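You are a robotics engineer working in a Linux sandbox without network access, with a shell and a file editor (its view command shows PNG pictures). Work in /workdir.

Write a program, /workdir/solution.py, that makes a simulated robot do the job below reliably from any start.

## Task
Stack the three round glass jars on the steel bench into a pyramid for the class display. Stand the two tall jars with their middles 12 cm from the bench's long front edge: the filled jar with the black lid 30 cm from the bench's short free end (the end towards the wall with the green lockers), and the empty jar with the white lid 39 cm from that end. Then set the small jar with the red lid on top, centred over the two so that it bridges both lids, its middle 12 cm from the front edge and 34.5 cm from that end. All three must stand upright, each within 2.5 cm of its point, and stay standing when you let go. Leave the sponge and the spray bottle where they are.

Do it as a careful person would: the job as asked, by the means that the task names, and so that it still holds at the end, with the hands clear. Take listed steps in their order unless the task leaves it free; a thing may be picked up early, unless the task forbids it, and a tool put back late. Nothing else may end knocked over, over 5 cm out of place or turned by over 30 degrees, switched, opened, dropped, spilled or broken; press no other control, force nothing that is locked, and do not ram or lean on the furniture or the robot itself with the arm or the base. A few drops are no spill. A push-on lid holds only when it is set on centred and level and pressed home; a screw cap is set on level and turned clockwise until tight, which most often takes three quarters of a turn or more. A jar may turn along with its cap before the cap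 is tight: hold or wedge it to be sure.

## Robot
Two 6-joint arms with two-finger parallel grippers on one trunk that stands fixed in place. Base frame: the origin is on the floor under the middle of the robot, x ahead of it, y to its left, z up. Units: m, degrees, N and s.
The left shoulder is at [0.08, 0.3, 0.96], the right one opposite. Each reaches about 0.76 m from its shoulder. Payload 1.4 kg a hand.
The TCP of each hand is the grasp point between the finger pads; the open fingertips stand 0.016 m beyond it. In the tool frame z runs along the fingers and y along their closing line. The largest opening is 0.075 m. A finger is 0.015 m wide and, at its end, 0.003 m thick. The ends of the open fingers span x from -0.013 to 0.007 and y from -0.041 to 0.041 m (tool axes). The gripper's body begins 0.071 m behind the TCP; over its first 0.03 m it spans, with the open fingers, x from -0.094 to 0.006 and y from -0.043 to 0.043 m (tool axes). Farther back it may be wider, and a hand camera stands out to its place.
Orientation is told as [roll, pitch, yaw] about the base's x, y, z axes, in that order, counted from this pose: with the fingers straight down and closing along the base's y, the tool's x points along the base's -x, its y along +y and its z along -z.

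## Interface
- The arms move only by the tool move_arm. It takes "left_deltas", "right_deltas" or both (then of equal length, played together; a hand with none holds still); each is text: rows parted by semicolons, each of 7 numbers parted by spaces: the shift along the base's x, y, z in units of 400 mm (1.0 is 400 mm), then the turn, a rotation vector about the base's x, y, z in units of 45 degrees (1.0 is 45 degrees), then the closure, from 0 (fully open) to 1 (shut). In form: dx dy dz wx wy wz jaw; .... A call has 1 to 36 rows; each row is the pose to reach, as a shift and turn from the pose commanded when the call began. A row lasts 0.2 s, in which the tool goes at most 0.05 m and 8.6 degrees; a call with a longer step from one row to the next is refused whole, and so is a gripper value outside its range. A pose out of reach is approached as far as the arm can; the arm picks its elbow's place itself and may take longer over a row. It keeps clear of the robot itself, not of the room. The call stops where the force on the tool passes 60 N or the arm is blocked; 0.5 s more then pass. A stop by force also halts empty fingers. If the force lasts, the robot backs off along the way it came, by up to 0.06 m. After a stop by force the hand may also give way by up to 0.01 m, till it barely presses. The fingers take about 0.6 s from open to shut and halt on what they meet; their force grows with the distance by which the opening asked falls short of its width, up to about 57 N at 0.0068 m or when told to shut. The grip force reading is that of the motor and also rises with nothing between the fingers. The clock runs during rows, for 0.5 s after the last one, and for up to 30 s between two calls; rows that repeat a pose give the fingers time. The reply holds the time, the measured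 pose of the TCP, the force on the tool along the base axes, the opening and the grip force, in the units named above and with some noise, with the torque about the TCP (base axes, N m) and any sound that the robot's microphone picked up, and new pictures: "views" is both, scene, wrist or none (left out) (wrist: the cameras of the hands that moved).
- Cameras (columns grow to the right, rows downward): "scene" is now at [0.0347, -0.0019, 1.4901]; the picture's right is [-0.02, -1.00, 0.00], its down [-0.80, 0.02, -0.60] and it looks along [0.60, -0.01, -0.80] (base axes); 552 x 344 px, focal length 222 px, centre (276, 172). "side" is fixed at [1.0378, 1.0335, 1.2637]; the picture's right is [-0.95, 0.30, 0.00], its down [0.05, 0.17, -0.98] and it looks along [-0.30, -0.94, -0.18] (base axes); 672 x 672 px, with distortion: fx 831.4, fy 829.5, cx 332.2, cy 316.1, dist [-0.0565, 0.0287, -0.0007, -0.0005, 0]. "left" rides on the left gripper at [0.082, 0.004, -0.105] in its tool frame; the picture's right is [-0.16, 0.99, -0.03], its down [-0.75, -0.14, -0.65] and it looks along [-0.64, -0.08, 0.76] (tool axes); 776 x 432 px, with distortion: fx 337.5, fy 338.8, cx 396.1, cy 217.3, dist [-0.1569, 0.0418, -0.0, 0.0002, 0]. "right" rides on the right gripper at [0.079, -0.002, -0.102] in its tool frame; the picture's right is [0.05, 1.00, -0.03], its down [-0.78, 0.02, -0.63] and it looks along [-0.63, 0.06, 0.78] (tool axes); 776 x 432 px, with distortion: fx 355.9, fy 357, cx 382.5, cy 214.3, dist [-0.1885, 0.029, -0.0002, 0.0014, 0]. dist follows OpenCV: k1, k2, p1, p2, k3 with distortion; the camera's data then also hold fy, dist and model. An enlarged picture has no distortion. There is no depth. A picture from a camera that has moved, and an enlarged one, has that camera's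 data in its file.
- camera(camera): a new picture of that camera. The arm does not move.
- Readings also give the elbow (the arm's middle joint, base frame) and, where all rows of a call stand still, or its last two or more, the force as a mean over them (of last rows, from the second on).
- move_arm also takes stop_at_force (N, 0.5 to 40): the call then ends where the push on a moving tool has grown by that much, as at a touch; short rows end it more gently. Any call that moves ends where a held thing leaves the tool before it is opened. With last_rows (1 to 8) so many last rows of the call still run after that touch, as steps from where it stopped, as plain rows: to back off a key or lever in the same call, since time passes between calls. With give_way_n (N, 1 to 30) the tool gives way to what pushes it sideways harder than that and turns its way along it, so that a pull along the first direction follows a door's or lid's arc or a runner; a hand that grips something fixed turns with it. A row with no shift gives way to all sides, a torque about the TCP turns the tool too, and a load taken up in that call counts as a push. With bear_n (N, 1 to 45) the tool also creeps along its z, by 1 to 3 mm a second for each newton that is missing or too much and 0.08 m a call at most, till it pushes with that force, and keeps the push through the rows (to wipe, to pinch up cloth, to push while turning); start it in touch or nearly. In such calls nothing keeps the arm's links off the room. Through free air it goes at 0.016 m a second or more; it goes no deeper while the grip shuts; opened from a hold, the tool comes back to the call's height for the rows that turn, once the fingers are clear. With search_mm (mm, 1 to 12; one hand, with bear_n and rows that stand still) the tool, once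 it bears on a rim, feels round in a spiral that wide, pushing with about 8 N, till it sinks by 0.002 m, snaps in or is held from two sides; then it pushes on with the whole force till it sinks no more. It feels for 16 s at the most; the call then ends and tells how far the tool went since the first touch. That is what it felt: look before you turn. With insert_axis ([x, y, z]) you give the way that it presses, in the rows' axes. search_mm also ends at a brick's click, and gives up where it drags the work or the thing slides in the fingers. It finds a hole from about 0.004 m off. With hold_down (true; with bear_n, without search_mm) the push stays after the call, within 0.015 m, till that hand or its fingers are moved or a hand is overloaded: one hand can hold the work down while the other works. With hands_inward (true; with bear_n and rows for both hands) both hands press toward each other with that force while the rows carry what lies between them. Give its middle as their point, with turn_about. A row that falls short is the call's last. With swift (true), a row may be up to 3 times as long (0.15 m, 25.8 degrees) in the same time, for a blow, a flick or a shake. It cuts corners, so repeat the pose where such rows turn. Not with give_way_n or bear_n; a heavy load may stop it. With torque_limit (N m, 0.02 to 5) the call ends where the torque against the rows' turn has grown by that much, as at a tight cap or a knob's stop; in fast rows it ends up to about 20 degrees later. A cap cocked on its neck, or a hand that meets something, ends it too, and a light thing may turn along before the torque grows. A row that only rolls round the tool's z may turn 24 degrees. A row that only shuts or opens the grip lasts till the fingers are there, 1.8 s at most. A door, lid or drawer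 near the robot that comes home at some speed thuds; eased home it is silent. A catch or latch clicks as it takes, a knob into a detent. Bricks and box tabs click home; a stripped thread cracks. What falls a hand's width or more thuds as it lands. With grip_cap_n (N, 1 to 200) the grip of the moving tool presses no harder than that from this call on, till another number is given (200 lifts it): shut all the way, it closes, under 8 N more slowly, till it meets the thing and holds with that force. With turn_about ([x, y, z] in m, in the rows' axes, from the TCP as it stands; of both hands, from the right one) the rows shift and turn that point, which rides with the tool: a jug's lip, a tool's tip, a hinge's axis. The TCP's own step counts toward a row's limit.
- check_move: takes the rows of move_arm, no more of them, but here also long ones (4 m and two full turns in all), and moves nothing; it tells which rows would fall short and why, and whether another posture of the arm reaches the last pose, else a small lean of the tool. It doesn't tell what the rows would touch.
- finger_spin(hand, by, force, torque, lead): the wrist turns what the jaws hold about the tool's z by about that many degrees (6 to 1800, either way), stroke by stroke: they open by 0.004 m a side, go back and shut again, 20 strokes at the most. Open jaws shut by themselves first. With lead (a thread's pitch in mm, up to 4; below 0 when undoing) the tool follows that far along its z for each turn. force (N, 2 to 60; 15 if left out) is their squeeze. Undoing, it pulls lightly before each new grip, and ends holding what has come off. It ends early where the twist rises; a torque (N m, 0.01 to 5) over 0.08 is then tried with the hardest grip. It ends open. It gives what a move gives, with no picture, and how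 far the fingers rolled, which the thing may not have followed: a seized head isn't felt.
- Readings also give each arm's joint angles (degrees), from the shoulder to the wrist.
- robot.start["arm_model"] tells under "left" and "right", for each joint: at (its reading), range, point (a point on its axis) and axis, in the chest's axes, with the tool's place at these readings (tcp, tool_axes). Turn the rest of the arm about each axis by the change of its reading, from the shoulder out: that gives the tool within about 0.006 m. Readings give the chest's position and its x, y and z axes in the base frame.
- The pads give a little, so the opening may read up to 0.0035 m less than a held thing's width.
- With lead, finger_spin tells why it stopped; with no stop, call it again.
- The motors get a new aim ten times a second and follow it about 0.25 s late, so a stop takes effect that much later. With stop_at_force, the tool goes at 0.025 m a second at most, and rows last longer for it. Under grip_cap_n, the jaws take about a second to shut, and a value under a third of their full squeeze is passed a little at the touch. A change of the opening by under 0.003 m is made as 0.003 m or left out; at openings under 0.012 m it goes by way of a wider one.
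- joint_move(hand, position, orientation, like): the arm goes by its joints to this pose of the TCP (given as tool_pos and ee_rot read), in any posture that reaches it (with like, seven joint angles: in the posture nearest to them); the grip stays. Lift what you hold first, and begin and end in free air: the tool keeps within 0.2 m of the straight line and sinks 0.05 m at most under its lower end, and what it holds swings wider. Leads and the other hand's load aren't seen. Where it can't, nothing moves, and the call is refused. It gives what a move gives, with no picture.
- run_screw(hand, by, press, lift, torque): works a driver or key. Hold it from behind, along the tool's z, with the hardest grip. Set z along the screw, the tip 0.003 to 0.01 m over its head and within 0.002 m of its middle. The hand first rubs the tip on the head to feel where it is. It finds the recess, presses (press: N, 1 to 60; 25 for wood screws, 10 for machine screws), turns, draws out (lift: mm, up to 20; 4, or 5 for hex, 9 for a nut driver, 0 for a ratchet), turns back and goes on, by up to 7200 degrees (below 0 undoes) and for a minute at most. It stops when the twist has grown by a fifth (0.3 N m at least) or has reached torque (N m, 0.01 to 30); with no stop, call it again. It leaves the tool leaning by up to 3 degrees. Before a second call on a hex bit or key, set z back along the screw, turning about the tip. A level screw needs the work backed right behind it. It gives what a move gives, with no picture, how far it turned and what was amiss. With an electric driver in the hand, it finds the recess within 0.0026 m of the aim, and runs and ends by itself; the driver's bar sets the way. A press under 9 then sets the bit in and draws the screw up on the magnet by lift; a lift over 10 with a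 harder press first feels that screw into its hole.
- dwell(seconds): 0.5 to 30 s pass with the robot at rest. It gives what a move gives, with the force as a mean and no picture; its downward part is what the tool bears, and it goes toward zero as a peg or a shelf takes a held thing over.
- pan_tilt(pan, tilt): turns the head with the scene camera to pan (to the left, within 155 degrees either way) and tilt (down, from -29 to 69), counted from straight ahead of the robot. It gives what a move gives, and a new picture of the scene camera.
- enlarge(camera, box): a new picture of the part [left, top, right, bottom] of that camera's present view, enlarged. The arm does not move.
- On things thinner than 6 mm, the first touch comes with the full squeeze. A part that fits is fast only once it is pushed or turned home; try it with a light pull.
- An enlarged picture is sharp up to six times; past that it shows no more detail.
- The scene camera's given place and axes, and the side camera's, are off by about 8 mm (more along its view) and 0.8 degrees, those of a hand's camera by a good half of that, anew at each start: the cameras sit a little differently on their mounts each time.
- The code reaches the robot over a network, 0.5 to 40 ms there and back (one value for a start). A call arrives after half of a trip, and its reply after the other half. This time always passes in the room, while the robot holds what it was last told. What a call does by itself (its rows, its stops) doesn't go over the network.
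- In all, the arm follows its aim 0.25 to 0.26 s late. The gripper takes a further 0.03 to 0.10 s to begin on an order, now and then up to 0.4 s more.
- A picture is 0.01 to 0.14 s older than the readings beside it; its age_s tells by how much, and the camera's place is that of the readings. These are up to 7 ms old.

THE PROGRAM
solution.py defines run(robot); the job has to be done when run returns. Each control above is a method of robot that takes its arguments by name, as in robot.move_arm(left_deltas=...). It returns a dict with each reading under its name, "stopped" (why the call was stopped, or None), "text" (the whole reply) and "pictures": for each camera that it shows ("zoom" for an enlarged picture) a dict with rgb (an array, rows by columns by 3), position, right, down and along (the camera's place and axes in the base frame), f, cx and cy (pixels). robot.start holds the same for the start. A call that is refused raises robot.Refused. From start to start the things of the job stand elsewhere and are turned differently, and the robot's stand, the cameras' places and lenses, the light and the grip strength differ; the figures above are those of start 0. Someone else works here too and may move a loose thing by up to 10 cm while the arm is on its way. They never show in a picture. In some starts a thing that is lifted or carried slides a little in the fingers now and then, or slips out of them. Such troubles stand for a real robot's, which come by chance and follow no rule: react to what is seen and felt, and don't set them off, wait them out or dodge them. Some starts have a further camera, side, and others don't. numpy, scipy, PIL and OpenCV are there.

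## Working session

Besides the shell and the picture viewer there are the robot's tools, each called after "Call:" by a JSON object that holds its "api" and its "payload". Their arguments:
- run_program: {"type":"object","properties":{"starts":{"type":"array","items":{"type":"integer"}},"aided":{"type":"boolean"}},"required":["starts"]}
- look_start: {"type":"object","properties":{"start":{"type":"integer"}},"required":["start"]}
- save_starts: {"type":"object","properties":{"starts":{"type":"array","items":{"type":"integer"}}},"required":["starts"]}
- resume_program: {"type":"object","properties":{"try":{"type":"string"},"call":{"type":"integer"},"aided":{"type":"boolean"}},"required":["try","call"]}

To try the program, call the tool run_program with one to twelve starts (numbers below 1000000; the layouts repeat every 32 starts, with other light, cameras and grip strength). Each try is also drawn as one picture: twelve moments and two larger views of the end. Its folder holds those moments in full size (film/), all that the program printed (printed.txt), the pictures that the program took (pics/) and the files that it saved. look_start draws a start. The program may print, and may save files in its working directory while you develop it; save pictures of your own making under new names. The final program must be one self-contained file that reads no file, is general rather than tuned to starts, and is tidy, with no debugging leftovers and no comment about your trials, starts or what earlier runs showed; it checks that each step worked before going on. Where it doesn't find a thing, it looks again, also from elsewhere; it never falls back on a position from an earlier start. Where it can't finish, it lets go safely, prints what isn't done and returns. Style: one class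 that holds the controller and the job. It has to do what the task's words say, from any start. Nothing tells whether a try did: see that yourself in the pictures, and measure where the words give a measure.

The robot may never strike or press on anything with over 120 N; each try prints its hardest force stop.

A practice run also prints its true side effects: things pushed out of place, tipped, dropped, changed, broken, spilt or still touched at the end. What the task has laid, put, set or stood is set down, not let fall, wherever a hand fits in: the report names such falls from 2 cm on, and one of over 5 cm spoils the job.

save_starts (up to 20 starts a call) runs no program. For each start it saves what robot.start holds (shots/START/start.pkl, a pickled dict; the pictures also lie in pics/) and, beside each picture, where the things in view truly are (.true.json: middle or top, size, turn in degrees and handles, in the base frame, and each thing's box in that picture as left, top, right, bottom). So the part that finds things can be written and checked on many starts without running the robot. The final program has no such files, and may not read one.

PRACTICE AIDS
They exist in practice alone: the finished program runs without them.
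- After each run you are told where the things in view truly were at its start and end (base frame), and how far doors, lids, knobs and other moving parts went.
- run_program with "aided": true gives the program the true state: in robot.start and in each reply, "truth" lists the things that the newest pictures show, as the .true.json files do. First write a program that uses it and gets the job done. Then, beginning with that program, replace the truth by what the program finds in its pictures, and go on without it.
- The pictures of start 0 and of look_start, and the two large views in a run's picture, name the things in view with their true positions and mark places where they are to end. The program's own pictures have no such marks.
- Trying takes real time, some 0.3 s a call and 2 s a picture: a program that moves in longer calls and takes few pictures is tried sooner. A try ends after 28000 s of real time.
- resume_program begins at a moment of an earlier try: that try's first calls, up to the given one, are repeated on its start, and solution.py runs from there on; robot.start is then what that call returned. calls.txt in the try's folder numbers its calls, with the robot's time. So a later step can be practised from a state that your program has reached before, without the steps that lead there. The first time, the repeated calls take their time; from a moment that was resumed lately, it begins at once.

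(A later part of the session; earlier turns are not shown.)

```bash
cd /workdir && sed -n 1,480p solution.py
```

```text
"""Stack three glass jars into a pyramid near the front edge of the steel bench.

The head camera measures the jars against the bench's edges. A hand then steers onto a jar's lid
with its own camera, carries the jar round the other things and sets it down by feel. After every
carry the bench is surveyed anew, and whatever is not yet in its place is done next.
"""
from collections import namedtuple

import cv2
import numpy as np
from scipy.spatial.transform import Rotation

Jar = namedtuple("Jar", "lid body height weight lid_colour body_colour")
Sighting = namedtuple("Sighting", "score top axis")
Plan = namedtuple("Plan", "cost hand route")

# Nominal radii, height (m) and weight (N); the colours weigh a picture's red, dark and yellow maps.
JARS = {
    "black": Jar(0.0340, 0.040, 0.1100, 4.5, (-0.3, 0.15, -0.1), (-0.1, -0.1, 0.15)),
    "white": Jar(0.0358, 0.042, 0.1115, 1.3, (-0.3, -0.15, -0.2), (0.0, -0.15, -0.2)),
    "red": Jar(0.0306, 0.036, 0.0700, 3.0, (0.2, 0.0, 0.0), (-0.05, 0.0, 0.1)),
}
TALL = ("black", "white")
# Distances from the bench's free end and from its front edge.
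POINTS = {"black": (0.30, 0.12), "white": (0.39, 0.12), "red": (0.345, 0.12)}
# The tall jars stand this far apart: the glasses keep clear, and the small jar rests well on both lids.
SPACING = 0.092
BENCH_HEIGHT = 0.88
HEAD_POSES = ((0, 50), (-25, 58), (25, 45))

SIDE = {"left": 1.0, "right": -1.0}
UP = np.array([0.0, 0.0, 1.0])
FINGERS_AHEAD = np.array([[0.0, 0.0, 1.0], [0.0, 1.0, 0.0], [-1.0, 0.0, 0.0]])
FINGERS_DOWN = np.diag([-1.0, 1.0, -1.0])
UPPER_ARM, FOREARM, FOREARM_KINK, WRIST_LINK = 0.264, 0.2522, 13.76, 0.074
WRIST_TO_TCP = np.array([0.044, 0.0, 0.1663])
# The wrist stays this near the shoulder, since a straight elbow leaves no room to take up a load.
STRETCH = 0.5134
JOINT_LOW = np.array([-140.0, -88.0, FOREARM_KINK, -88.0, -88.0, -118.0])
JOINT_HIGH = np.array([140.0, 118.0, 175.0, 88.0, 88.0, 118.0])
# How far each joint trails its command: through friction (degrees), and under load (degrees per N m).
DEAD_BAND = np.array([0.22, 0.8, 0.5, 0.5, 0.38, 0.3])
SOFTNESS = np.degrees(1 / np.array([80.0, 80.0, 80.0, 10.0, 10.0, 10.0]))

# One open finger as the hand camera sees it (tool frame), with a weight for each stretch.
FINGER_OUTLINE = np.array([(-35, 38.3, -22), (-23, 38.3, -3), (-7.2, 38.3, 16), (5.6, 38.3, 16),
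                           (5.6, 40.4, 16), (5.6, 45.2, -11.4), (5.6, 55.4, -36)]) / 1000
FINGER_WEIGHTS = (0.6, 1.0, 1.0, 0.3, 1.3, 1.0)
# Balls (tool x, y, z and radius) that cover the fingers, the camera's stalk and the wrist.
HAND_BALLS = np.array([(0, 38, 10, 7), (0, -38, 10, 7), (-3, 40, -10, 9), (-3, -40, -10, 9),
                       (-8, 43, -35, 15), (-8, -43, -35, 15), (-15, 45, -62, 23), (-15, -45, -62, 23),
                       (35, 0, -118, 12), (60, 0, -118, 12), (-44, 0, -130, 40), (-44, 0, -235, 45)]) / 1000
OPENING, PAYLOAD = 0.075, 16.0
# The TCP grips this far below a lid's top and, at the end of its reach, at most this far short of its middle.
GRIP_DEPTH, SHORT_GRIP = 0.012, 0.021
CARRY_HEIGHT = 0.03
# Stations on the way to a lid: how far the hand stands back from the grip, how far above it,
# and how many degrees the fingers dip at least, so that the camera has the jar in its picture.
HOVER = (0.13, 0.13, 20)
FIRST_LOOKS = ((0.11, 0.06, 26), (0.15, 0.06, 34), (0.10, 0.04, 30))
APPROACH = ((0.068, 0.022, 18), (0.036, 0.0, 0), (0.02, 0.0, 0), (0.0, 0.0, 0))
# Costs from which a plan nearly brushes something, and from which it hits something or is out of reach.
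CRAMPED, HOPELESS = 6.0, 45.0
MOST_CARRIES = 24


def unit(vector):
    return vector / np.linalg.norm(vector)


def turn(axes, angles):
    return Rotation.from_euler(axes, angles, degrees=True).as_matrix()


def heading(yaw):
    return np.array([np.cos(np.radians(yaw)), np.sin(np.radians(yaw)), 0.0])


def attitude(yaw, dip):
    """Tool axes with the fingers pointing towards yaw, dip degrees below level, and closing level."""
    return turn("ZY", [yaw, dip]) @ FINGERS_AHEAD


def between(first, last, shares):
    """The attitudes that lie these shares of the way from one attitude to another."""
    spin = Rotation.from_matrix(last @ first.T).as_rotvec()
    return Rotation.from_rotvec(np.outer(shares, spin)).as_matrix().reshape(*np.shape(shares), 3, 3) @ first


def apart(one, other):
    """Distance seen from above."""
    return np.linalg.norm(one[..., :2] - other[..., :2], axis=-1)


def ramp(value, low, high):
    return np.clip((value - low) / (high - low), 0, 1)


class JarStacker:
    """Places are kept as the head camera sees them; each hand learns how its readings differ."""

    def __init__(self, robot):
        self.robot = robot
        self.state = robot.start
        self.random = np.random.default_rng(0)
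        self.command = {hand: self.reading(hand) for hand in SIDE}
        self.jaw = {hand: 0.0 for hand in SIDE}
        self.load = {hand: 0.0 for hand in SIDE}
        self.lag = {hand: np.zeros(6) for hand in SIDE}
        self.shift = {hand: np.zeros(3) for hand in SIDE}
        self.skew = {hand: np.eye(3) for hand in SIDE}
        self.balls = {hand: np.vstack([HAND_BALLS, self.camera_ball(hand)]) for hand in SIDE}
        self.mount = {}
        self.size = 1.0
        self.bench_z = BENCH_HEIGHT
        self.view = self.corner = self.bench_axes = None
        self.tops = {}
        self.clutter = []
        self.misses = []

    # ---------------------------------------------------------------- the arms

    def reading(self, hand):
        return np.array(self.state[hand + "_tool_pos"]), turn("xyz", self.state[hand + "_ee_rot"]) @ FINGERS_DOWN

    def pose(self, hand):
        pos, rot = self.reading(hand)
        return pos - self.shift[hand], rot @ self.skew[hand].T

    def camera_ball(self, hand):
        """The ball (tool x, y, z and radius) round the hand's camera, wherever its bracket holds it."""
        camera, (pos, rot) = self.state["pictures"][hand], self.reading(hand)
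        return [*(camera["position"] - 0.011 * np.array(camera["along"]) - pos) @ rot, 0.018]

    @staticmethod
    def wrist(hand, pos, rot):
        """For any array of TCP poses: how far out and how high the wrist is, the arm's swing, the hand's angles."""
        joint = pos - rot @ WRIST_TO_TCP - [0.06, 0.3 * SIDE[hand], 0.96]
        swing = np.arctan2(joint[..., 1], joint[..., 0])
        cos, sin = np.cos(swing)[..., None], np.sin(swing)[..., None]
        out, across = cos * rot[..., 0, :] + sin * rot[..., 1, :], cos * rot[..., 1, :] - sin * rot[..., 0, :]
        pitch = np.arctan2(-rot[..., 2, 2], out[..., 2])
        yaw = np.arcsin(np.clip(across[..., 2], -1, 1))
        roll = np.arctan2(across[..., 0], across[..., 1])
        far = np.hypot(joint[..., 0], joint[..., 1]) - 0.02 - WRIST_LINK * np.cos(pitch)
        return far, joint[..., 2] + WRIST_LINK * np.sin(pitch), swing, pitch, yaw, roll

    def joints(self, hand, pos, rot):
        """Joint angles for any array of TCP poses; out of reach, the elbow is straight."""
        far, high, swing, pitch, yaw, roll = self.wrist(hand, pos, rot)
        bend = np.arccos(np.clip((far**2 + high**2 - UPPER_ARM**2 - FOREARM**2) / (2 * UPPER_ARM * FOREARM), -1, 1))
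        shoulder = np.arctan2(far, high) - np.arctan2(FOREARM * np.sin(bend), UPPER_ARM + FOREARM * np.cos(bend))
        angles = np.stack([swing, shoulder, bend, pitch - shoulder - bend, yaw, roll], -1)
        return np.degrees(angles) + [0, 0, FOREARM_KINK, 90 - FOREARM_KINK, 0, 0]

    def within_reach(self, hand, pos, rot):
        """The same places, drawn back against the fingers' heading where the elbow would be too straight."""
        far, high, *_ = self.wrist(hand, pos + self.shift[hand], rot @ self.skew[hand])
        beyond = np.maximum(far - np.sqrt(np.maximum(STRETCH**2 - high**2, 0)), 0)
        return pos - beyond[..., None] * np.cross(rot[..., 1], UP)

    @staticmethod
    def tool_pose(hand, angles):
        swing, shoulder, elbow, wrist, yaw, roll = angles
        pitch = shoulder + elbow - 90 + wrist
        leans = np.radians([shoulder, shoulder + elbow - FOREARM_KINK, pitch + 90])
        links = np.array([UPPER_ARM, FOREARM, WRIST_LINK])
        rot = turn("Z", swing) @ turn("YZX", [pitch, yaw, roll]) @ FINGERS_AHEAD
        pos = heading(swing) * (0.02 + links @ np.sin(leans)) + UP * (links @ np.cos(leans))
        return pos + rot @ WRIST_TO_TCP + [0.06, 0.3 * SIDE[hand], 0.96], rot

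    def sag(self, hand, angles):
        """How many degrees each joint's command has to lead for each newton that the hand bears."""
        heights = np.array([self.tool_pose(hand, angles + nudge)[0][2] for nudge in 0.1 * np.eye(7, 6)])
        return SOFTNESS * (heights[:6] - heights[6]) / np.radians(0.1)

    def strain(self, hand):
        """The joint angles, and by how much their commands lead them."""
        angles = self.joints(hand, *self.reading(hand))
        return angles, self.joints(hand, *self.command[hand]) - angles

    def felt_load(self, hand):
        """The weight that the hand bears, told by how far the soft joints give."""
        angles, lead = self.strain(hand)
        sag = self.sag(hand, angles) / DEAD_BAND
        return sag @ ((lead - self.lag[hand]) / DEAD_BAND) / (sag @ sag)

    def send(self, hand, poses, **options):
        """Command these poses, one a row; tells whether the call ran to its end."""
        origin, axes = self.command[hand]
        rows = [[*(pos - origin) / 0.4, *Rotation.from_matrix(rot @ axes.T).as_rotvec(degrees=True) / 45]
                for pos, rot in poses]
        text = ";".join(" ".join(f"{value:.5f}" for value in (*row, self.jaw[hand])) for row in rows)
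        self.state = self.robot.move_arm(**{hand + "_deltas": text}, **options)
        reset = self.state["stopped"] or "commanded pose is now" in self.state["text"]
        self.command[hand] = self.reading(hand) if reset else poses[-1]
        return not self.state["stopped"]

    def move(self, hand, pos, rot, speed=0.15):
        """Go straight to a pose, with the commands leading by what friction and the load will take."""
        pos, rot = self.within_reach(hand, pos, rot) + self.shift[hand], rot @ self.skew[hand]
        start, axes = self.reading(hand)
        spin = Rotation.from_matrix(rot @ axes.T).magnitude()
        before, lead = self.strain(hand)
        sags = self.load[hand] * np.array([self.sag(hand, before), self.sag(hand, self.joints(hand, pos, rot))])
        lag = np.clip(lead - sags[0], -DEAD_BAND, DEAD_BAND)
        excess = lead - sags[0] - lag
        if not self.jaw[hand] and np.abs(excess).max() < 0.5:
            # A free joint rests within its friction, so a small excess is an error of the bookkeeping.
            self.command[hand], excess = self.tool_pose(hand, before + lag + excess / 2), excess / 2
        count = max(np.linalg.norm(pos - start) / (0.2 * speed), spin / 0.085, np.abs(excess).max(), 2)
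        shares = np.linspace(0, 1, min(int(np.ceil(count)), 35) + 1)[1:]
        poses = []
        for share in shares - 0.3 * np.sin(2 * np.pi * shares) / (2 * np.pi):
            angles = self.joints(hand, start + share * (pos - start), between(axes, rot, share))
            lag, before = np.clip(lag + 12 * (angles - before), -DEAD_BAND, DEAD_BAND), angles
            poses.append(self.tool_pose(hand, angles + lag + (1 - share) * (sags[0] + excess) + share * sags[1]))
        self.lag[hand] = lag
        return self.send(hand, poses + poses[-1:])

    def set_jaw(self, hand, closure, force=200):
        self.jaw[hand] = closure
        self.send(hand, [self.command[hand]] * 4, grip_cap_n=force)

    def holds(self, hand):
        return self.jaw[hand] > 0 and self.state[hand + "_opening"] > 0.6 * OPENING

    def park(self, hand):
        self.move(hand, np.array([0.24, 0.42 * SIDE[hand], 1.12]) - self.shift[hand], attitude(25 * SIDE[hand], 50))

    def raise_hands(self):
        for hand in SIDE:
            x, y, z = self.pose(hand)[0]
            self.move(hand, np.array([min(x, 0.3), y, max(z, 1.06)]), attitude(0, 65))
            self.park(hand)

    # ---------------------------------------------------------------- pictures

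    @staticmethod
    def project(view, points):
        ray = points - view["position"]
        depth = np.maximum(ray @ view["along"], 0.01)
        x, y = ray @ view["right"] / depth, ray @ view["down"] / depth
        if "dist" in view:
            k1, k2, p1, p2, k3 = view["dist"]
            r2 = np.minimum(x * x + y * y, 3.0)
            gain = 1 + r2 * (k1 + r2 * (k2 + r2 * k3))
            x, y = (x * gain + 2 * p1 * x * y + p2 * (r2 + 2 * x * x),
                    y * gain + 2 * p2 * x * y + p1 * (r2 + 2 * y * y))
        pixels = np.stack([view["cx"] + view["f"] * x, view["cy"] + view.get("fy", view["f"]) * y], -1)
        return (pixels - 0.5).astype(np.float32)

    def shifted(self, view, point, pixels):
        """The point at the same depth whose picture lies so many pixels further on."""
        wanted = self.project(view, point) + pixels
        scale = (point - view["position"]) @ view["along"] / view["f"]
        for _ in range(6):
            point = point + scale * (wanted - self.project(view, point)) @ np.array([view["right"], view["down"]])
        return point

    @staticmethod
    def at_height(view, point, height):
        """Where the camera's ray through a point passes that height."""
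        ray = point - view["position"]
        return point + ray * (height - point[2]) / min(ray[2], -1e-3)

    @staticmethod
    def analyse(picture):
        """Add maps of the edges' directions and of the colours to a picture."""
        rgb = cv2.GaussianBlur(picture["rgb"].astype(np.float32), (0, 0), 0.7)
        gx, gy = cv2.Scharr(rgb, -1, 1, 0) / 32, cv2.Scharr(rgb, -1, 0, 1) / 32
        xx, xy, yy = (cv2.GaussianBlur(part.mean(-1), (0, 0), 0.8) for part in (gx * gx, gx * gy, gy * gy))
        strongest = cv2.dilate(xx + yy, np.ones((5, 5), np.uint8)) + 1.5 + 3 * np.percentile(xx + yy, 25)
        bright = rgb.min(-1)
        red, green, blue = np.moveaxis(rgb / (np.median(rgb[bright >= np.median(bright)], axis=0) + 1), -1, 0)
        value = np.maximum(np.maximum(red, green), blue)
        redness = ramp((red - np.maximum(green, blue)) / (value + 0.05), 0.3, 0.45)
        maps = [(xx - yy) / strongest, 2 * xy / strongest, redness, ramp(value, 0.6, 0.4) * (1 - redness),
                ramp((np.minimum(red, green) - blue) / (value + 0.1), 0.12, 0.25) * (1 - redness)]
        return dict(picture, **{key: np.array(picture[key]) for key in ("position", "right", "down", "along")},
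                    maps=np.dstack(maps).astype(np.float32),
                    green=ramp((green - np.maximum(red, blue)) / (value + 0.1), 0.08, 0.16),
                    blue=ramp((blue - red) / (value + 0.1), 0.25, 0.4) * (blue > green))

    def edge_template(self, view, curves):
        """Points on weighted curves, with the weights that reward an edge along each in the picture."""
        points, weights = [], []
        total = sum(max(weight, 0) for _, weight in curves)
        for curve, weight in curves:
            if weight:
                dx, dy = np.diff(self.project(view, curve), axis=0).T
                normal = 2 * np.arctan2(dx, -dy)
                points.append((curve[1:] + curve[:-1]) / 2)
                weights.append(np.c_[np.cos(normal), np.sin(normal), np.zeros((len(dx), 3))] * weight / total / len(dx))
        return np.vstack(points), np.vstack(weights)

    def jar_template(self, view, name, top, axis):
        """The rims, outline and colours that a jar would show with the middle of its lid at top."""
        jar = JARS[name]
        lid, body, height = np.multiply(jar[:3], self.size)
        eye = view["position"] - top
        above = eye @ axis
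        near = unit(eye - above * axis)
        side, distance = np.cross(axis, near), eye @ near

        def surface(radius, drop, angle):
            radius, drop, angle = (np.reshape(part, (-1, 1)) for part in (radius, drop, angle))
            return top - drop * axis + radius * (np.cos(angle) * near + np.sin(angle) * side)

        half = np.linspace(-1.4, 1.4, 21)
        curves = [(surface(lid - 0.0005, 0.0003, half), 1.0),
                  (surface(lid - 0.0007, 0.0, half + np.pi), np.clip(12 * above / distance - 0.5, 0, 1.3)),
                  (surface(lid, 0.015, half), 0.25), (surface(lid, 0.0182, half), 0.4),
                  (surface(body - 0.001, height - 0.003, half), 0.5 if above > 0.2 else 0.0)]
        curves += [(surface(lid, [0.005, 0.010], angle), 0.02) for angle in half]
        flanks = [((lid, lid), (0.0015, 0.0135), 0.8), ((lid - 0.0015, body - 0.002), (0.0235, 0.031), 0.35),
                  ((body - 0.0004,) * 2, (0.036, height - 0.012), 0.6 if name == "white" else 0.3),
                  ((body - 0.0036,) * 2, (0.042, height - 0.012), 0.0 if name == "white" else 0.3)]
        flanks += [((lid + gap * np.linalg.norm(eye) / view["f"],) * 2, (0.002, 0.013), -0.2) for gap in (2.5, 4, 6)]
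        for radii, drops, weight in flanks:
            radius, drop = np.linspace(*radii, 10), np.linspace(*drops, 10)
            slope = (radii[1] - radii[0]) / (drops[1] - drops[0])
            angle = np.arccos(np.clip((radius - slope * (above + drop)) / distance, -1, 1))
            if angle.max() < 2.1:
                curves += [(surface(radius, drop, angle), weight), (surface(radius, drop, -angle), weight)]
        points, weights = self.edge_template(view, curves)
        spots = np.linspace(-1, 1, 12)
        for patch, colour in ((surface(lid, np.resize([0.004, 0.011], 12), spots), jar.lid_colour),
                              (surface(0.9 * body, np.resize([0.045, 0.058], 12), spots), jar.body_colour)):
            # Close by, the hand's shadow falls on the jar, so no colour counts against it.
            colour = np.maximum(colour, 0 if np.linalg.norm(eye) < 0.18 else -1)
            points = np.vstack([points, patch])
            weights = np.vstack([weights, np.tile([0, 0, *colour], (len(patch), 1)) / len(patch)])
        return points, weights

    def unhidden_template(self, view, name, top, axis):
        """A jar's template without the parts that the other jars hide from the camera."""
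        points, weights = self.jar_template(view, name, top, axis)
        rays = view["position"] - points
        rays /= np.linalg.norm(rays, axis=1, keepdims=True)
        shown = np.ones(len(points), bool)
        for other in self.tops.keys() - {name}:
            drops = np.linspace(0.02, JARS[other].height - 0.02, 3)[:, None, None]
            offsets = self.tops[other] - drops * UP - points
            ahead = (offsets * rays).sum(-1)
            shown &= ((ahead < 0.02) | ((offsets**2).sum(-1) - ahead**2 > JARS[other].body**2)).all(0)
        return points, weights * shown[:, None] / max(np.average(shown, weights=np.abs(weights).sum(1)), 0.55)

    def foot_template(self, view, name, top):
        """The lower outline of an upright jar's glass and liquid, which shows while a hand hides the lid."""
        _, body, height = np.multiply(JARS[name][:3], self.size)
        foot = top - height * UP
        eye = view["position"] - foot
        near, angles = unit(eye * [1, 1, 0]), np.linspace(-1.5, 1.5, 41)[:, None]
        outward = np.cos(angles) * near + np.sin(angles) * np.cross(UP, near)
        grazing = np.arctan(outward @ eye / eye[2])[:, None]
        filled = name != "white"

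        def arc(wall, rounding=0.001):
            return (foot + (body - wall - rounding * (1 - np.cos(grazing))) * outward
                    + (0.002 + wall + rounding * (1 - np.sin(grazing))) * UP)

        curves = [(arc(0.0, 0.004), 1.0), (arc(0.003), 1.5 * filled)]
        curves += [(np.linspace(end, end + (height - 0.045) * UP, 10), weight / 4)
                   for curve, weight in curves for end in curve[[0, -1]]]
        points, weights = self.edge_template(view, curves)
        yellow = np.tile([0, 0, 0, 0, 0.25 * filled / len(angles)], (len(angles), 1))
        return np.vstack([points, arc(0.0042), arc(0.0018)]), np.vstack([weights, yellow, -yellow])

    @staticmethod
    def scores(view, pixels, weights):
        found = cv2.remap(view["maps"], pixels, None, cv2.INTER_LINEAR)
        return found.reshape(len(pixels), -1) @ weights.astype(np.float32).ravel()

    def slide(self, view, points, weights, pivot, span):
        """Slide a template over the picture by up to span pixels; gives its best score and pivot."""
        steps = np.linspace(-span, span, int(np.clip(2 * span, 9, 30 + min(span, 200) / 2)), dtype=np.float32)
        shifts = np.stack(np.meshgrid(steps, steps), -1).reshape(-1, 1, 2)
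        scores = self.scores(view, self.project(view, points) + shifts, weights)
        return scores.max(), self.shifted(view, pivot, shifts[scores.argmax(), 0])

    def align(self, view, points, weights, pivot, spread):
        """Cross-entropy search for the small shift and turn that lay a template best on the picture."""
        ray = unit(pivot - view["position"])
        across = unit(np.cross(view["down"], ray))
        frame = np.array([across, np.cross(ray, across), ray])
        mean, cover = np.zeros(6), np.eye(6)
        for _ in range(10):
            draws = self.random.multivariate_normal(mean, cover, 200)
            draws[0] = mean
            shifts, turns = (draws * spread)[:, :3] @ frame, (draws * spread)[:, 3:] @ frame
            moved = points + shifts[:, None] + np.cross(turns[:, None], points - pivot)
            scores = self.scores(view, self.project(view, moved), weights)
            order = np.argsort(0.001 * (draws**2).sum(1) - scores)[:25]
            mean, cover = draws[order].mean(0), 0.75 * np.cov(draws[order].T) + 0.25 * cover
        return scores[order[0]], shifts[order[0]], turns[order[0]]

    def sweep(self, view, name, seed, span, depths, rolls):
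        """Sightings round a seed, for several distances and sideways leans, the best first."""
        ray = unit(seed.top - view["position"])
        found = []
        for further in depths:
            for roll in set(rolls):
                top, axis = seed.top + further * ray, Rotation.from_rotvec(ray * roll, degrees=True).apply(seed.axis)
                template = self.unhidden_template(view, name, top, axis)
                found.append(Sighting(*self.slide(view, *template, top, span), axis))
        return sorted(found, key=lambda sighting: -sighting.score)

    def match_jar(self, view, name, guess, doubt, depth_doubt, lean=0.0):
        """The best sighting of a jar near a guess that may be off by so much across and along the view."""
        depth = np.linalg.norm(guess - view["position"])
        pixel = depth / view["f"]
        count = np.floor(depth_doubt / (0.035 * depth))
        seeds = self.sweep(view, name, Sighting(0, guess, UP), doubt / pixel,
                           np.arange(-count, count + 1) * 0.035 * depth, (-lean, 0, lean))
        depths = np.linspace(-1, 1, 5) * min(0.025 * depth, depth_doubt)
        seeds = [sighting for seed in seeds[:3] for sighting
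                 in self.sweep(view, name, seed, max(0.003 / pixel, 3), depths, (-lean / 3, 0, lean / 3))[:2]]
        spread = np.array([0.7 * pixel, pixel, min(0.008 * depth, depth_doubt / 5), 0.025, 0.0, 0.012])
        colours = np.clip(JARS[name].lid_colour + JARS[name].body_colour, 0, None).sum()
        found = []
        for _, top, axis in seeds:
            score, shift, spin = self.align(view, *self.unhidden_template(view, name, top, axis), top, spread)
            found.append(Sighting(score - 0.8 * colours, top + shift, Rotation.from_rotvec(spin).apply(axis)))
        return max(found, key=lambda sighting: sighting.score)

    def find_fingers(self, hand, view):
        """Learn from the open fingers' outline how far the hand's camera sits off its given place."""
        pos, rot = self.reading(hand)
        outlines = [pos + (FINGER_OUTLINE * [1, side, 1]) @ rot.T for side in (-1, 1)]
        points, weights = self.edge_template(view, [
            (np.linspace(one, other, int(2 + 10 * weight)), weight)
            for outline in outlines for one, other, weight in zip(outline, outline[1:], FINGER_WEIGHTS)])
        depths = np.outer(np.linspace(-0.025, 0.025, 21), unit(pos - view["position"]))
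        _, seen = max((self.slide(view, points + further, weights, pos + further, 40) for further in depths),
                      key=lambda found: found[0])
        score, shift, _ = self.align(view, points + seen - pos, weights, seen, np.array([5, 8, 20, 0, 0, 80]) / 1e4)
        if score > self.mount.get(hand, (-1,))[0]:
            self.mount[hand] = score, (seen + shift - pos) @ rot

    def hand_view(self, hand):
        """A new picture of the hand's camera, with the camera placed by all that the hand has learnt."""
        view = self.analyse(self.robot.camera(camera=hand)["pictures"][hand])
        if not self.jaw[hand] and self.mount.get(hand, (-1,))[0] < 0.6:
            self.find_fingers(hand, view)
        (read_pos, read_rot), (pos, rot) = self.reading(hand), self.pose(hand)
        view["position"] = pos + rot @ ((view["position"] - read_pos) @ read_rot - self.mount[hand][1])
        for key in ("right", "down", "along"):
            view[key] = rot @ (view[key] @ read_rot)
        return view

    # ---------------------------------------------------------------- the bench and what stands on it

    def lid_height(self, name, stacked=False):
        return self.bench_z + self.size * (JARS[name].height + stacked * JARS["white"].height)

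    def stacked(self, name, top):
        return top[2] > self.lid_height(name) + 0.05

    def on_bench(self, place):
        """Distances from the bench's free end and from its front edge."""
        return (place - self.corner) @ self.bench_axes.T

    def head_view(self, pan, tilt):
        self.state = self.robot.pan_tilt(pan=pan, tilt=tilt)
        self.view = self.analyse(self.state["pictures"]["scene"])
        return self.view

    def close_up(self, view, point, width):
        """An enlarged picture of the head camera that is so many metres wide at a point."""
        size = np.array(view["rgb"].shape[1::-1])
        half = size / 2 * min(width * view["f"] / ((point - view["position"]) @ view["along"]) / size[0], 1)
        middle = np.clip(self.project(view, point), half, size - half)
        box = [int(edge) for edge in (*(middle - half), *(middle + half))]
        return self.analyse(self.robot.enlarge(camera="scene", box=box)["pictures"]["zoom"])

    def candidates(self, view, name, height):
        """The places within reach where a picture looks most like that jar, with its lid at that height."""
        rows, columns = view["rgb"].shape[:2]
        found = []
```

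```bash
cd /workdir && sed -n 481,991p solution.py | head -c 29000
```

```text
        for row in range(20, rows, 40):
            for column in range(20, columns, 40):
                point = self.shifted(view, view["position"] + view["along"], [column - view["cx"], row - view["cy"]])
                top = self.at_height(view, point, height)
                near = top[0] > 0.15 and np.hypot(*top[:2]) < 1.1
                if near and (self.corner is None or self.on_bench(top).min() > -0.05):
                    found.append(self.slide(view, *self.jar_template(view, name, top, UP), top, 20))
        best = []
        for _, top in sorted(found, key=lambda match: -match[0])[:20]:
            top = self.at_height(view, top, height)
            if all(apart(top, other) > 0.03 for other in best):
                best.append(top)
        return best[:3]

    def guesses(self, view, name, expected):
        """Where to look for a jar: where it is expected, then wherever the picture or a closer one suggests."""
        yield from expected
        yield from self.candidates(view, name, self.lid_height(name))
        known = expected or list(self.tops.values())
        if known:
            yield from self.candidates(self.close_up(view, np.mean(known, 0), 0.75), name, self.lid_height(name))

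    def find_jar(self, view, name, expected):
        """Note where the middle of a jar's lid is, if a close-up clearly shows the jar standing."""
        for guess in self.guesses(view, name, expected):
            if expected and apart(np.array(expected), guess).min() > 0.3:
                continue
            close = self.close_up(view, guess - UP * JARS[name].height / 2, 0.32)
            score, top, _ = self.match_jar(close, name, guess, 0.025, 0.14 if self.corner is None else 0.02)
            if score < 0.36:
                continue
            if self.corner is not None:
                top = self.at_height(view, top, self.lid_height(name, self.stacked(name, top)))
            self.tops[name] = top
            return True
        return False

    def from_above(self, view, layer, origin, axes, ticks, **options):
        """A layer of the picture as it would look from above: rows along axes[0], columns along axes[1]."""
        grid = origin + ticks[:, None, None] * axes[0] + ticks[:, None] * axes[1]
        return cv2.remap(layer.astype(np.float32), self.project(view, grid), None, cv2.INTER_LINEAR, **options)

    def fit_corner(self, view, yaw, step):
        """The best corner of a bright top round the jars whose front edge faces against yaw."""
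        axes, ticks = np.array([heading(yaw + 90), heading(yaw)]), np.arange(-0.72, 0.6, step)
        origin = (np.array(list(self.tops.values())) @ axes.T).min(0) @ axes + UP * self.bench_z
        brightness = np.log(view["rgb"].mean(-1) + 10)
        top = self.from_above(view, brightness, origin, axes, ticks, borderMode=cv2.BORDER_REPLICATE)
        top = cv2.morphologyEx(cv2.blur(top, (3, 3)), cv2.MORPH_OPEN, np.ones((int(0.05 / step) | 1,) * 2, np.uint8))
        across_end, across_front = (np.tanh(5 * slope) for slope in np.gradient(top))
        end = cv2.blur(across_end, (int(0.45 / step), 1), anchor=(0, 0))
        front = cv2.blur(across_front, (1, int(0.6 / step)), anchor=(0, 0))
        score = np.sqrt(end.clip(0) * front.clip(0))[np.ix_(ticks < 0, ticks < 0)]
        return score.max(), yaw, origin + ticks[list(np.unravel_index(score.argmax(), score.shape))] @ axes, axes

    def find_bench(self, view):
        """Measure the workplace's size and the bench's height by the jars, then find its corner."""
        eye = view["position"][2]
        drop = np.median([(eye - top[2]) / self.size + JARS[name].height for name, top in self.tops.items()])
        # Jars and bench grow together; part of what looks like growth is the camera's own error.
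        self.size = 1 + 0.6 * (eye / (drop + BENCH_HEIGHT) - 1)
        self.bench_z = eye - self.size * drop
        self.tops = {name: self.at_height(view, top, self.lid_height(name)) for name, top in self.tops.items()}
        yaw = max(self.fit_corner(view, yaw, 0.005)[:2] for yaw in np.arange(-90, 90, 1.5))[1]
        score, _, corner, axes = max(self.fit_corner(view, yaw + more, 0.002) for more in np.linspace(-1.5, 1.5, 16))
        if score > 0.4:
            self.corner, self.bench_axes = corner, axes

    def find_clutter(self, view):
        """The sponge and the spray bottle as upright cylinders: x, y, height of the top, radius."""
        step = 0.005
        ticks = np.arange(0, 0.85, step)

        def seen(colour, height, blur):
            layer = self.from_above(view, view[colour], self.corner + UP * height, self.bench_axes, ticks)
            return cv2.GaussianBlur(layer, (0, 0), blur / step)[:, ticks < 0.6]

        def cylinder(cell, height, radius):
            return [*(self.corner + np.multiply(cell, step) @ self.bench_axes + UP * height), radius]

        clutter = []
        green = seen("green", 0.032, 0.003) > 0.5
        _, labels, stats, _ = cv2.connectedComponentsWithStats(green.astype(np.uint8))
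        for label in np.flatnonzero(stats[1:, cv2.CC_STAT_AREA] * step**2 > 0.0015) + 1:
            cells = np.argwhere(labels == label)
            lengthwise = np.linalg.eigh(np.cov(cells.T))[1][:, 1] * 0.02 / step
            clutter += [cylinder(cells.mean(0) + side * lengthwise, 0.034, 0.04) for side in (-1, 1)]
        bottle = seen("blue", 0.05, 0.025) + seen("blue", 0.21, 0.01) - 2 * seen("green", 0.05, 0.025)
        if bottle.max() > 0.2:
            cell = np.unravel_index(bottle.argmax(), bottle.shape)
            clutter.append(cylinder(cell, 0.28, 0.06))
        return clutter

    def survey(self, expected):
        """Find the jars, the bench and the clutter, turning the head elsewhere for what is missing."""
        missing = ["red", *TALL]
        for pose in HEAD_POSES:
            view = self.head_view(*pose)
            missing = [name for name in missing if not self.find_jar(view, name, expected.get(name, []))]
            if self.corner is None and self.tops:
                self.find_bench(view)
            if self.corner is not None and not missing:
                break
        self.tops = {name: top for name, top in self.tops.items() if name not in missing}
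        if pose != HEAD_POSES[0]:
            # Each pose of the head has its own error, so the fine measuring is done from the first alone.
            view = self.head_view(*HEAD_POSES[0])
            for name, top in self.tops.items():
                self.find_jar(view, name, [top])
        if self.corner is not None:
            self.clutter = self.find_clutter(view)

    def foot_error(self, name, goal):
        """How far the head camera sees a held jar standing off its goal; None if the foot is hidden."""
        view = self.close_up(self.view, goal - 0.04 * UP, 0.32)
        pixel = np.linalg.norm(goal - view["position"]) / view["f"]
        top = goal
        for span in (0.028, 0.002):
            score, top = self.slide(view, *self.foot_template(view, name, top), top, span / pixel)
        return self.at_height(view, top, goal[2]) - goal if score > (0.24 if name == "white" else 0.35) else None

    def others_moved(self, name):
        """Whether the head camera sees another jar standing away from where the survey found it."""
        others = [other for other in self.tops if other != name]
        if not others:
            return False
        view = self.close_up(self.view, np.mean([self.tops[other] for other in others], 0), 0.55)
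        for other in others:
            for guess in self.candidates(view, other, self.tops[other][2])[:1]:
                elsewhere = apart(guess, self.tops[other]) > 0.012
                if elsewhere and self.match_jar(view, other, guess, 0.005, 0.02).score > 0.42:
                    return True
        return False

    # ---------------------------------------------------------------- planning a carry

    def obstacles(self, *without):
        """Upright cylinders (x, y, height of the top, radius) round the things; the last one is the bench."""
        cylinders = list(self.clutter)
        for name in self.tops.keys() - set(without):
            top, jar = self.tops[name], JARS[name]
            cylinders += [[*top, jar.lid * self.size], [*(top - 0.022 * UP), jar.body * self.size]]
        return np.array(cylinders + [[0.0, 0.0, self.bench_z, 5.0]])

    @staticmethod
    def station(top, rot, back, up, least_dip):
        """A pose on the way to a lid, for one attitude or for many that dip alike."""
        dip = np.degrees(np.arcsin(np.mean(-rot[..., 2, 2])))
        # A higher grip keeps a flat hand's camera off the bench, and steep fingers off the jar's shoulder.
        grip = top - UP * GRIP_DEPTH * np.interp(dip, (2, 10, 21, 56), (0.5, 1.0, 1.0, 0.5))
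        return grip - back * np.cross(rot[..., 1], UP) + up * UP, rot @ turn("Y", max(least_dip - dip, 0))

    def way_in(self, top, rot):
        """Places and attitudes on the hand's way to a lid; at its first look it may be lower than it knows."""
        stations = (HOVER, np.subtract(FIRST_LOOKS[0], (0, 0.025, 0)), *APPROACH)
        return [np.array(part) for part in zip(*(self.station(top, rot, *station) for station in stations))]

    def hand_gaps(self, hand, pos, rot, cylinders):
        """The gap between the hand and each cylinder, for any array of poses."""
        middles, radii = np.hsplit(self.balls[hand], [3])
        balls = (pos[..., None, :] + middles @ np.swapaxes(rot, -1, -2))[..., None, :]
        out, over = apart(balls, cylinders) - cylinders[:, 3], balls[..., 2] - cylinders[:, 2]
        return (np.hypot(out.clip(0), over.clip(0)) + np.maximum(out, over).clip(max=0) - radii).min(-2)

    def jar_gaps(self, name, grip, cylinders):
        """The gap between an upright jar held at grip and each cylinder."""
        foot = grip[..., None, 2] + GRIP_DEPTH - JARS[name].height * self.size
        return np.maximum(apart(grip[..., None, :], cylinders) - cylinders[:, 3] - JARS[name].body * self.size,
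                          foot - cylinders[:, 2])

    @staticmethod
    def gap_cost(gaps, enough):
        gap = gaps.min(-1, initial=enough)
        return 10 * ramp(gap, enough, 0) ** 3 - 500 * gap.clip(max=0)

    def pose_cost(self, hand, pos, rot, cylinders):
        """The cost of any array of poses, for coming near the joints' limits and near things."""
        pos = self.within_reach(hand, pos, rot)
        angles = self.joints(hand, pos + self.shift[hand], rot @ self.skew[hand])
        room = (np.minimum(angles - JOINT_LOW, JOINT_HIGH - angles) * [3, 3, 1, 3, 3, 3]).min(-1)
        gaps = self.hand_gaps(hand, pos, rot, cylinders)
        return 10 * ramp(room, 45, 8) ** 3 + HOPELESS * (room < 5) + self.gap_cost(gaps, 0.012)

    def grip_cost(self, hand, top, rots, cylinders):
        """The cost of each attitude for coming in on a lid; one just out of reach is still worth a look."""
        pos, axes = self.way_in(top, rots)
        short = apart(self.within_reach(hand, pos[-1], rots), pos[-1]) / SHORT_GRIP
        return (self.pose_cost(hand, pos, axes, cylinders).max(0) + (self.joints(hand, top, rots)[:, 4] / 45) ** 2
                + np.interp(short, (0.0, 0.8, 1.0, 1.35, 1.5), (0, 5, 22, 23, HOPELESS)))

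    def attitudes(self, name, goal, cylinders):
        """The best hands and attitudes for taking a jar by its lid and leaving it at goal."""
        yaws = np.arange(-180, 180, 6)
        twist = (((yaws[:, None] - yaws + 180) % 360 - 180) / 50) ** 2
        found = []
        for dip in range(2, 47, 4):
            rots = np.array([attitude(yaw, dip) for yaw in yaws])
            for hand in SIDE:
                pick, place = (self.grip_cost(hand, top, rots, cylinders) for top in (self.tops[name], goal))
                pick = pick + sum(3 * ramp(rots[..., 2] @ fingers, 0.94, 1)
                                  for *tried, fingers in self.misses if tried == [name, hand])
                cost = pick[:, None] + place + twist + ((dip - 36) / 25) ** 2
                for first, last in zip(*np.unravel_index(np.argsort(cost, None)[:12:4], cost.shape)):
                    found.append((cost[first, last], hand, rots[first], rots[last]))
        return sorted(found, key=lambda option: option[0])[:24]

    @staticmethod
    def along(routes):
        """Closely spaced values along routes of four corners each."""
        return np.concatenate([np.linspace(routes[:, leg], routes[:, leg + 1], 10, axis=1) for leg in range(3)], 1)

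    def routes(self, name, goal, cylinders):
        """The best ways for the grip: up, over to a point where it changes height, and on to above the goal."""
        start, goal = self.tops[name] - GRIP_DEPTH * UP, goal - GRIP_DEPTH * UP
        ticks = np.arange(-0.2, 0.21, 0.02)
        vias = (start + goal) / 2 + np.stack(np.meshgrid(ticks, ticks, 0), -1).reshape(-1, 3)
        routes = np.array([np.array([start, [x, y, start[2]], [x, y, goal[2]], goal]) + UP * lift
                           for x, y, _ in (start, *vias[self.on_bench(vias).min(1) > 0.11])
                           for lift in (CARRY_HEIGHT, 2 * CARRY_HEIGHT)])
        gaps = self.jar_gaps(name, self.along(routes), cylinders)
        legs, heights = apart(routes[:, 1:], routes[:, :-1]), routes[:, 1:, 2] - self.lid_height(name)
        cost = (self.gap_cost(gaps, 0.008)[:, 2:].max(1) + self.gap_cost(gaps, CARRY_HEIGHT).mean(1)
                + (legs * (1 + 40 * heights)).sum(1))
        order = np.argsort(cost)[:60]
        return routes[order], cost[order]

    def plan(self, name, goal, *ignored):
        """The best carry of a jar's lid to goal: a hand and the poses at the corners of its route."""
        cylinders = self.obstacles(name, *ignored)
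        routes, route_costs = self.routes(name, goal, cylinders)
        travelled = np.cumsum(np.linalg.norm(np.diff(routes, axis=1, prepend=routes[:, :1]), axis=2), 1)
        shares = travelled / (travelled[:, -1:] + 1e-9)
        points = self.along(routes)
        plans = []
        for cost, hand, first, last in self.attitudes(name, goal, cylinders):
            on_the_way = self.pose_cost(hand, points, between(first, last, self.along(shares)), cylinders)
            costs = cost + route_costs + on_the_way.max(1)
            best = costs.argmin()
            plans.append(Plan(costs[best], hand, list(zip(routes[best], between(first, last, shares[best])))))
        return min(plans, key=lambda plan: plan.cost)

    def free_spots(self, name, near, *carry):
        """Places for a jar that leave room for the pyramid and for another jar's carry (name, goal, plan)."""
        ticks = np.arange(-0.3, 0.31, 0.025)
        spots = near + np.stack(np.meshgrid(ticks, ticks, 0), -1).reshape(-1, 3)
        spots[:, 2] = self.lid_height(name)
        places = self.on_bench(spots)
        spots = spots[(places > 0.1).all(1) & (places < (0.72, 0.3)).all(1)]
        cylinders = np.c_[spots, np.full(len(spots), JARS[name].body)]
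        gaps = [self.jar_gaps(name, spots - GRIP_DEPTH * UP, self.obstacles(name)[:-1]).T]
        gaps += [self.jar_gaps(tall, self.point(tall)[None], cylinders) for tall in TALL if tall != name]
        if carry:
            other, goal, (_, hand, route) = carry
            gaps.append(self.jar_gaps(other, self.along(np.array([[pos for pos, _ in route]]))[0], cylinders))
            for top, rot in ((self.tops[other], route[0][1]), (goal, route[-1][1])):
                gaps.append(self.hand_gaps(hand, *self.way_in(top, rot), cylinders))
        cost = self.gap_cost(np.vstack(gaps).T, 0.05) + 4 * apart(spots, near)
        return spots[np.argsort(cost)[:10:2]]

    def carries_aside(self, name, *carry):
        return [(name, spot, self.plan(name, spot)) for spot in self.free_spots(name, self.tops[name], *carry)]

    def carries_towards(self, name, goal):
        """A jar's own carry and, if that is cramped, carries that make it easier: of it or of one in its way."""
        plan, top = self.plan(name, goal), self.tops[name]
        carries = [(name, goal, plan)]
        if plan.cost < CRAMPED:
            return carries
        steps = []
        for spot in self.free_spots(name, (top + goal) / 2):
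            first = self.plan(name, spot)
            self.tops[name] = spot
            steps.append((name, spot, first, self.plan(name, goal)))
            self.tops[name] = top
        for blocker in self.tops:
            if blocker != name and not self.in_place(blocker):
                cleared = self.plan(name, goal, blocker)
                steps += [(*aside, cleared) for aside in self.carries_aside(blocker, name, goal, cleared)]
        return carries + [(mover, spot, first._replace(cost=first.cost + then.cost + 2))
                          for mover, spot, first, then in steps]

    # ---------------------------------------------------------------- one carry

    def sight(self, hand, name, doubt, depth_doubt, lean=0.0):
        """Find the jar with the hand's camera and correct the hand's idea of its own pose by it."""
        top = self.tops[name]
        sighting = self.match_jar(self.hand_view(hand), name, top, doubt, depth_doubt, lean)
        if sighting.score < (0.32 if lean else 0.27):
            return False
        pos, rot = self.pose(hand)
        tilt = Rotation.from_rotvec(np.cross(UP, sighting.axis) * (lean > 0)).as_matrix()
        self.skew[hand] = Rotation.from_matrix(rot.T @ tilt @ rot @ self.skew[hand]).as_matrix()
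        self.shift[hand] = self.shift[hand] + pos + (sighting.top - pos) @ tilt - top
        return True

    def look(self, hand, name, rot):
        """Bring the hand behind a jar and find the jar twice over; failing that, the hand's corrections go."""
        top = self.tops[name]
        if not self.move(hand, *self.station(top, rot, *HOVER)):
            return False
        for station in FIRST_LOOKS:
            if all(self.move(hand, *self.station(top, rot, *station), 0.08) and self.sight(hand, name, *doubts)
                   for doubts in ((0.05, 0.04, 4.0), (0.012, 0.012, 1.0))):
                return True
            self.shift[hand], self.skew[hand] = np.zeros(3), np.eye(3)
        return False

    def steer(self, hand, name, rot):
        """Steer the open fingers round a lid, looking and correcting at each station."""
        frame = np.array([np.cross(rot[:, 1], UP), rot[:, 1], UP])
        play = np.clip((OPENING / 2 - JARS[name].lid * self.size) / 2, 0.0012, 0.002)
        for back, up, least_dip in APPROACH:
            pos, axes = self.station(self.tops[name], rot, back, up, least_dip)
            if up:
                speed, doubts, allowed = 0.06, (0.016, 0.012, 1.0), 0.01
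            else:
                speed, doubts, allowed = 0.03, (0.011, 0.0015), (0.005, play, 0.004) if back else (0.005, 0.003, 0.003)
            for _ in range(6):
                if not (self.move(hand, pos, axes, speed) and self.sight(hand, name, *doubts)):
                    return False
                miss = np.abs(frame @ (self.pose(hand)[0] - self.within_reach(hand, pos, axes)) / allowed).max()
                if miss < 1:
                    break
            if miss > 2:
                return False
        return apart(self.pose(hand)[0], self.tops[name]) < SHORT_GRIP

    def follow(self, hand, *poses, speed=0.1):
        """Carry the held jar through these poses, weighing it till it hangs at the right height."""
        for pos, rot in poses:
            for _ in range(9):
                if not (self.holds(hand) and self.move(hand, pos, rot, speed)):
                    return False
                if abs(self.pose(hand)[0][2] - pos[2]) < 0.005:
                    break
                self.load[hand] = np.clip(self.felt_load(hand), 0.0, PAYLOAD)
        return self.holds(hand)

    def lift(self, hand, name, pos, rot):
        """Close the fingers, take up the jar's weight and raise it to a pose."""
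        self.set_jaw(hand, 1.0)
        if not self.holds(hand):
            return False
        self.load[hand] = JARS[name].weight
        grip = self.pose(hand)[0]
        return self.follow(hand, (grip + 0.002 * UP, rot), (grip + 0.015 * UP, rot), (pos, rot), speed=0.05)

    def slippage(self, hand, name, held):
        """How far the jar has slid down from where it was held in the fingers; None if it hangs askew."""
        pos, rot = self.pose(hand)
        top = pos + rot @ held
        score, seen, axis = self.match_jar(self.hand_view(hand), name, top - 0.008 * UP, 0.014, 0.0015)
        return top[2] - seen[2] if score > 0.3 and axis[2] > np.cos(np.radians(6)) else None

    def touch_down(self, hand, pos, rot, leeway):
        """Lower the held jar from just over a pose till it stops sinking; fails if it sinks past leeway."""
        # Along the slant on which the arm gives under a load, pressing down does not drag sideways.
        angles = self.strain(hand)[0]
        slant = self.tool_pose(hand, angles + self.sag(hand, angles))[0] - self.tool_pose(hand, angles)[0]
        slant, free = slant / slant[2] - UP, np.inf
        for rise in np.arange(0.012, -leeway, -0.004):
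            aim = pos + rise * UP + max(rise, -0.025) * slant
            if not (self.holds(hand) and self.move(hand, aim, rot, 0.03)):
                return False
            behind = self.pose(hand)[0][2] - aim[2]
            free = np.clip(behind, 0, free)
            if behind > free + 0.005:
                return self.move(hand, aim + (behind - free - 0.002) * (UP + slant), rot)
        return False

    def set_down(self, hand, name, goal, held, rot):
        """Stand the held jar at its goal, lifting and shifting it where the head camera sees it off."""
        pos = goal - rot @ held + (self.slippage(hand, name, held) or 0.0) * UP
        for leniency in (1.0, 1.2, 1.5, 2.0):
            if not self.touch_down(hand, pos, rot, 0.04):
                return False
            error, touching = self.foot_error(name, goal), self.pose(hand)[0]
            if error is None:
                return not self.stacked(name, goal)
            if np.linalg.norm(self.bench_axes @ error / (0.004, 0.007)) < leniency:
                return True
            pos = touching - error
            if not self.follow(hand, (touching + 0.015 * UP, rot), (pos + 0.015 * UP, rot), speed=0.04):
                return False
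        return False

    def deliver(self, name, goal, plan):
        """Carry the jar along its route and set it down; it only goes on top if it hangs firm and level."""
        hand, (lifted, low, high, (above, rot)) = plan.hand, plan.route
        pos, axes = self.pose(hand)
        held = (self.tops[name] - pos) @ axes * [1, 0, 1]
        if not (self.lift(hand, name, *lifted) and self.follow(hand, low)):
            return False
        if not self.stacked(name, goal):
            return self.follow(hand, high, (above, rot)) and self.set_down(hand, name, goal, held, rot)
        slid = self.slippage(hand, name, held)
        if slid is None or slid > 0.005:
            return False
        if (self.follow(hand, high, (above, rot)) and self.set_down(hand, name, goal, held, rot)
                and not self.others_moved(name)):
            return True
        self.follow(hand, (np.append(self.pose(hand)[0][:2], above[2]), rot), high, low)
        return False

    def let_go(self, hand):
        """Hand a jar's weight over to what it stands on, let it settle level in an easing grip, and open."""
        self.load[hand] = 0.0
        if self.holds(hand):
            rot = self.pose(hand)[1]
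            for _ in range(5):
                before = self.pose(hand)[0]
                if not self.move(hand, before - 0.001 * UP, rot) or self.pose(hand)[0][2] > before[2] - 0.004:
                    break
            for force in (6, 2):
                self.set_jaw(hand, 1.0, force)
        if self.jaw[hand]:
            self.set_jaw(hand, 0.0)

    def withdraw(self, hand):
        """Let go, draw the fingers off the lid and park the hand."""
        self.let_go(hand)
        pos, rot = self.pose(hand)
        self.move(hand, pos - 0.032 * rot[:, 2] + 0.005 * UP, rot, 0.04)
        clear = pos - 0.09 * rot[:, 2]
        self.move(hand, np.append(clear[:2], max(clear[2], self.bench_z + 0.24)), rot)
        self.park(hand)

    def carry(self, name, goal, plan):
        """Take a jar by its lid, stand it at goal, and survey the bench to see what came of it."""
        hand, rot, before = plan.hand, plan.route[0][1], self.tops[name]
        trusted = self.shift[hand], self.skew[hand]
        expected = {other: [top] for other, top in self.tops.items()}
        seen = self.look(hand, name, rot)
        # A jar that shows far off may have been moved; the survey tells that from an error of the arm.
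        doubtful = seen and apart(self.shift[hand], trusted[0]) > 0.022
        reached = seen and not doubtful and self.steer(hand, name, rot)
        if reached and not self.others_moved(name):
            if not self.deliver(name, goal, plan) and self.holds(hand):
                self.touch_down(hand, *self.pose(hand), 0.25)
                self.misses.append((name, hand, rot[:, 2]))
            last = self.pose(hand)[0]
            expected[name].insert(0, np.append(last[:2], self.lid_height(name, self.stacked(name, last))))
        self.withdraw(hand)
        self.survey(expected)
        if not reached and (name not in self.tops or apart(self.tops[name], before) > 0.008):
            self.shift[hand], self.skew[hand] = trusted
        elif not reached and not doubtful:
            self.misses.append((name, hand, rot[:, 2]))

    # ---------------------------------------------------------------- the job

    def point(self, name):
        """Where the task wants the middle of a jar's lid."""
        return self.corner * [1, 1, 0] + POINTS[name] @ self.bench_axes + UP * self.lid_height(name, name == "red")

    def goal(self, name):
        """The jar's point, adjusted to the other jars: just clear of its neighbour, or centred on both lids."""
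        goal, along = self.point(name), self.bench_axes[0]
        if name == "red":
            # The white lid is the higher one, so the small jar will lean a little towards the black one.
            return np.append((self.tops["black"] + self.tops["white"])[:2] / 2, goal[2]) + 0.003 * along
        other, away = ("white", -along) if name == "black" else ("black", along)
        if self.in_place(other, 0.02):
            beside = self.tops[other] + away * SPACING - goal
            return goal + np.clip(self.bench_axes @ beside, (-0.02, -0.004), (0.02, 0.004)) @ self.bench_axes
        return goal

    def in_place(self, name, tolerance=0.012):
        return (name in self.tops and apart(self.tops[name], self.point(name)) < tolerance
                and self.stacked(name, self.tops[name]) == (name == "red"))

    def next_carries(self):
        """Ways to get on with the first step that is not done; none if the pyramid stands or that jar is lost."""
        topped = "red" in self.tops and self.stacked("red", self.tops["red"])
        undone = [name for name in TALL if not self.in_place(name, 0.018 if topped else 0.012)]
        if undone and topped:
            return self.carries_aside("red") if undone[0] in self.tops else []
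        if not undone and self.in_place("red", 0.018) and apart(self.tops["red"], self.goal("red")) < 0.013:
            return []
        if not undone and not topped and apart(self.tops["black"], self.tops["white"]) > SPACING + 0.007:
            undone = [max(TALL, key=lambda tall: apart(self.tops[tall], self.point(tall)))]
        name = undone[0] if undone else "red"
        return self.carries_towards(name, self.goal(name)) if name in self.tops else []

    def stack(self):
        self.raise_hands()
        self.survey({})
        for _ in range(MOST_CARRIES):
            carries = self.next_carries() if self.corner is not None else []
            carries = [carry for carry in carries if carry[2].cost < HOPELESS]
            if not carries:
                return
            self.carry(*min(carries, key=lambda carry: carry[2].cost))

    def run(self):
        try:
            self.stack()
        except self.robot.Refused as refusal:
            print(f"The robot refused a call: {refusal}")
            for hand in SIDE:
                self.touch_down(hand, *self.pose(hand), 0.25)
                self.withdraw(hand)
        undone = [name for name in JARS if self.corner is None or not self.in_place(name, 0.025)]
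        for name in undone:
            print(f"Not done: the jar with the {name} lid is not seen standing at its point.")
        if not undone:
            print("The pyramid stands.")


def run(robot):
    JarStacker(robot).run()
```

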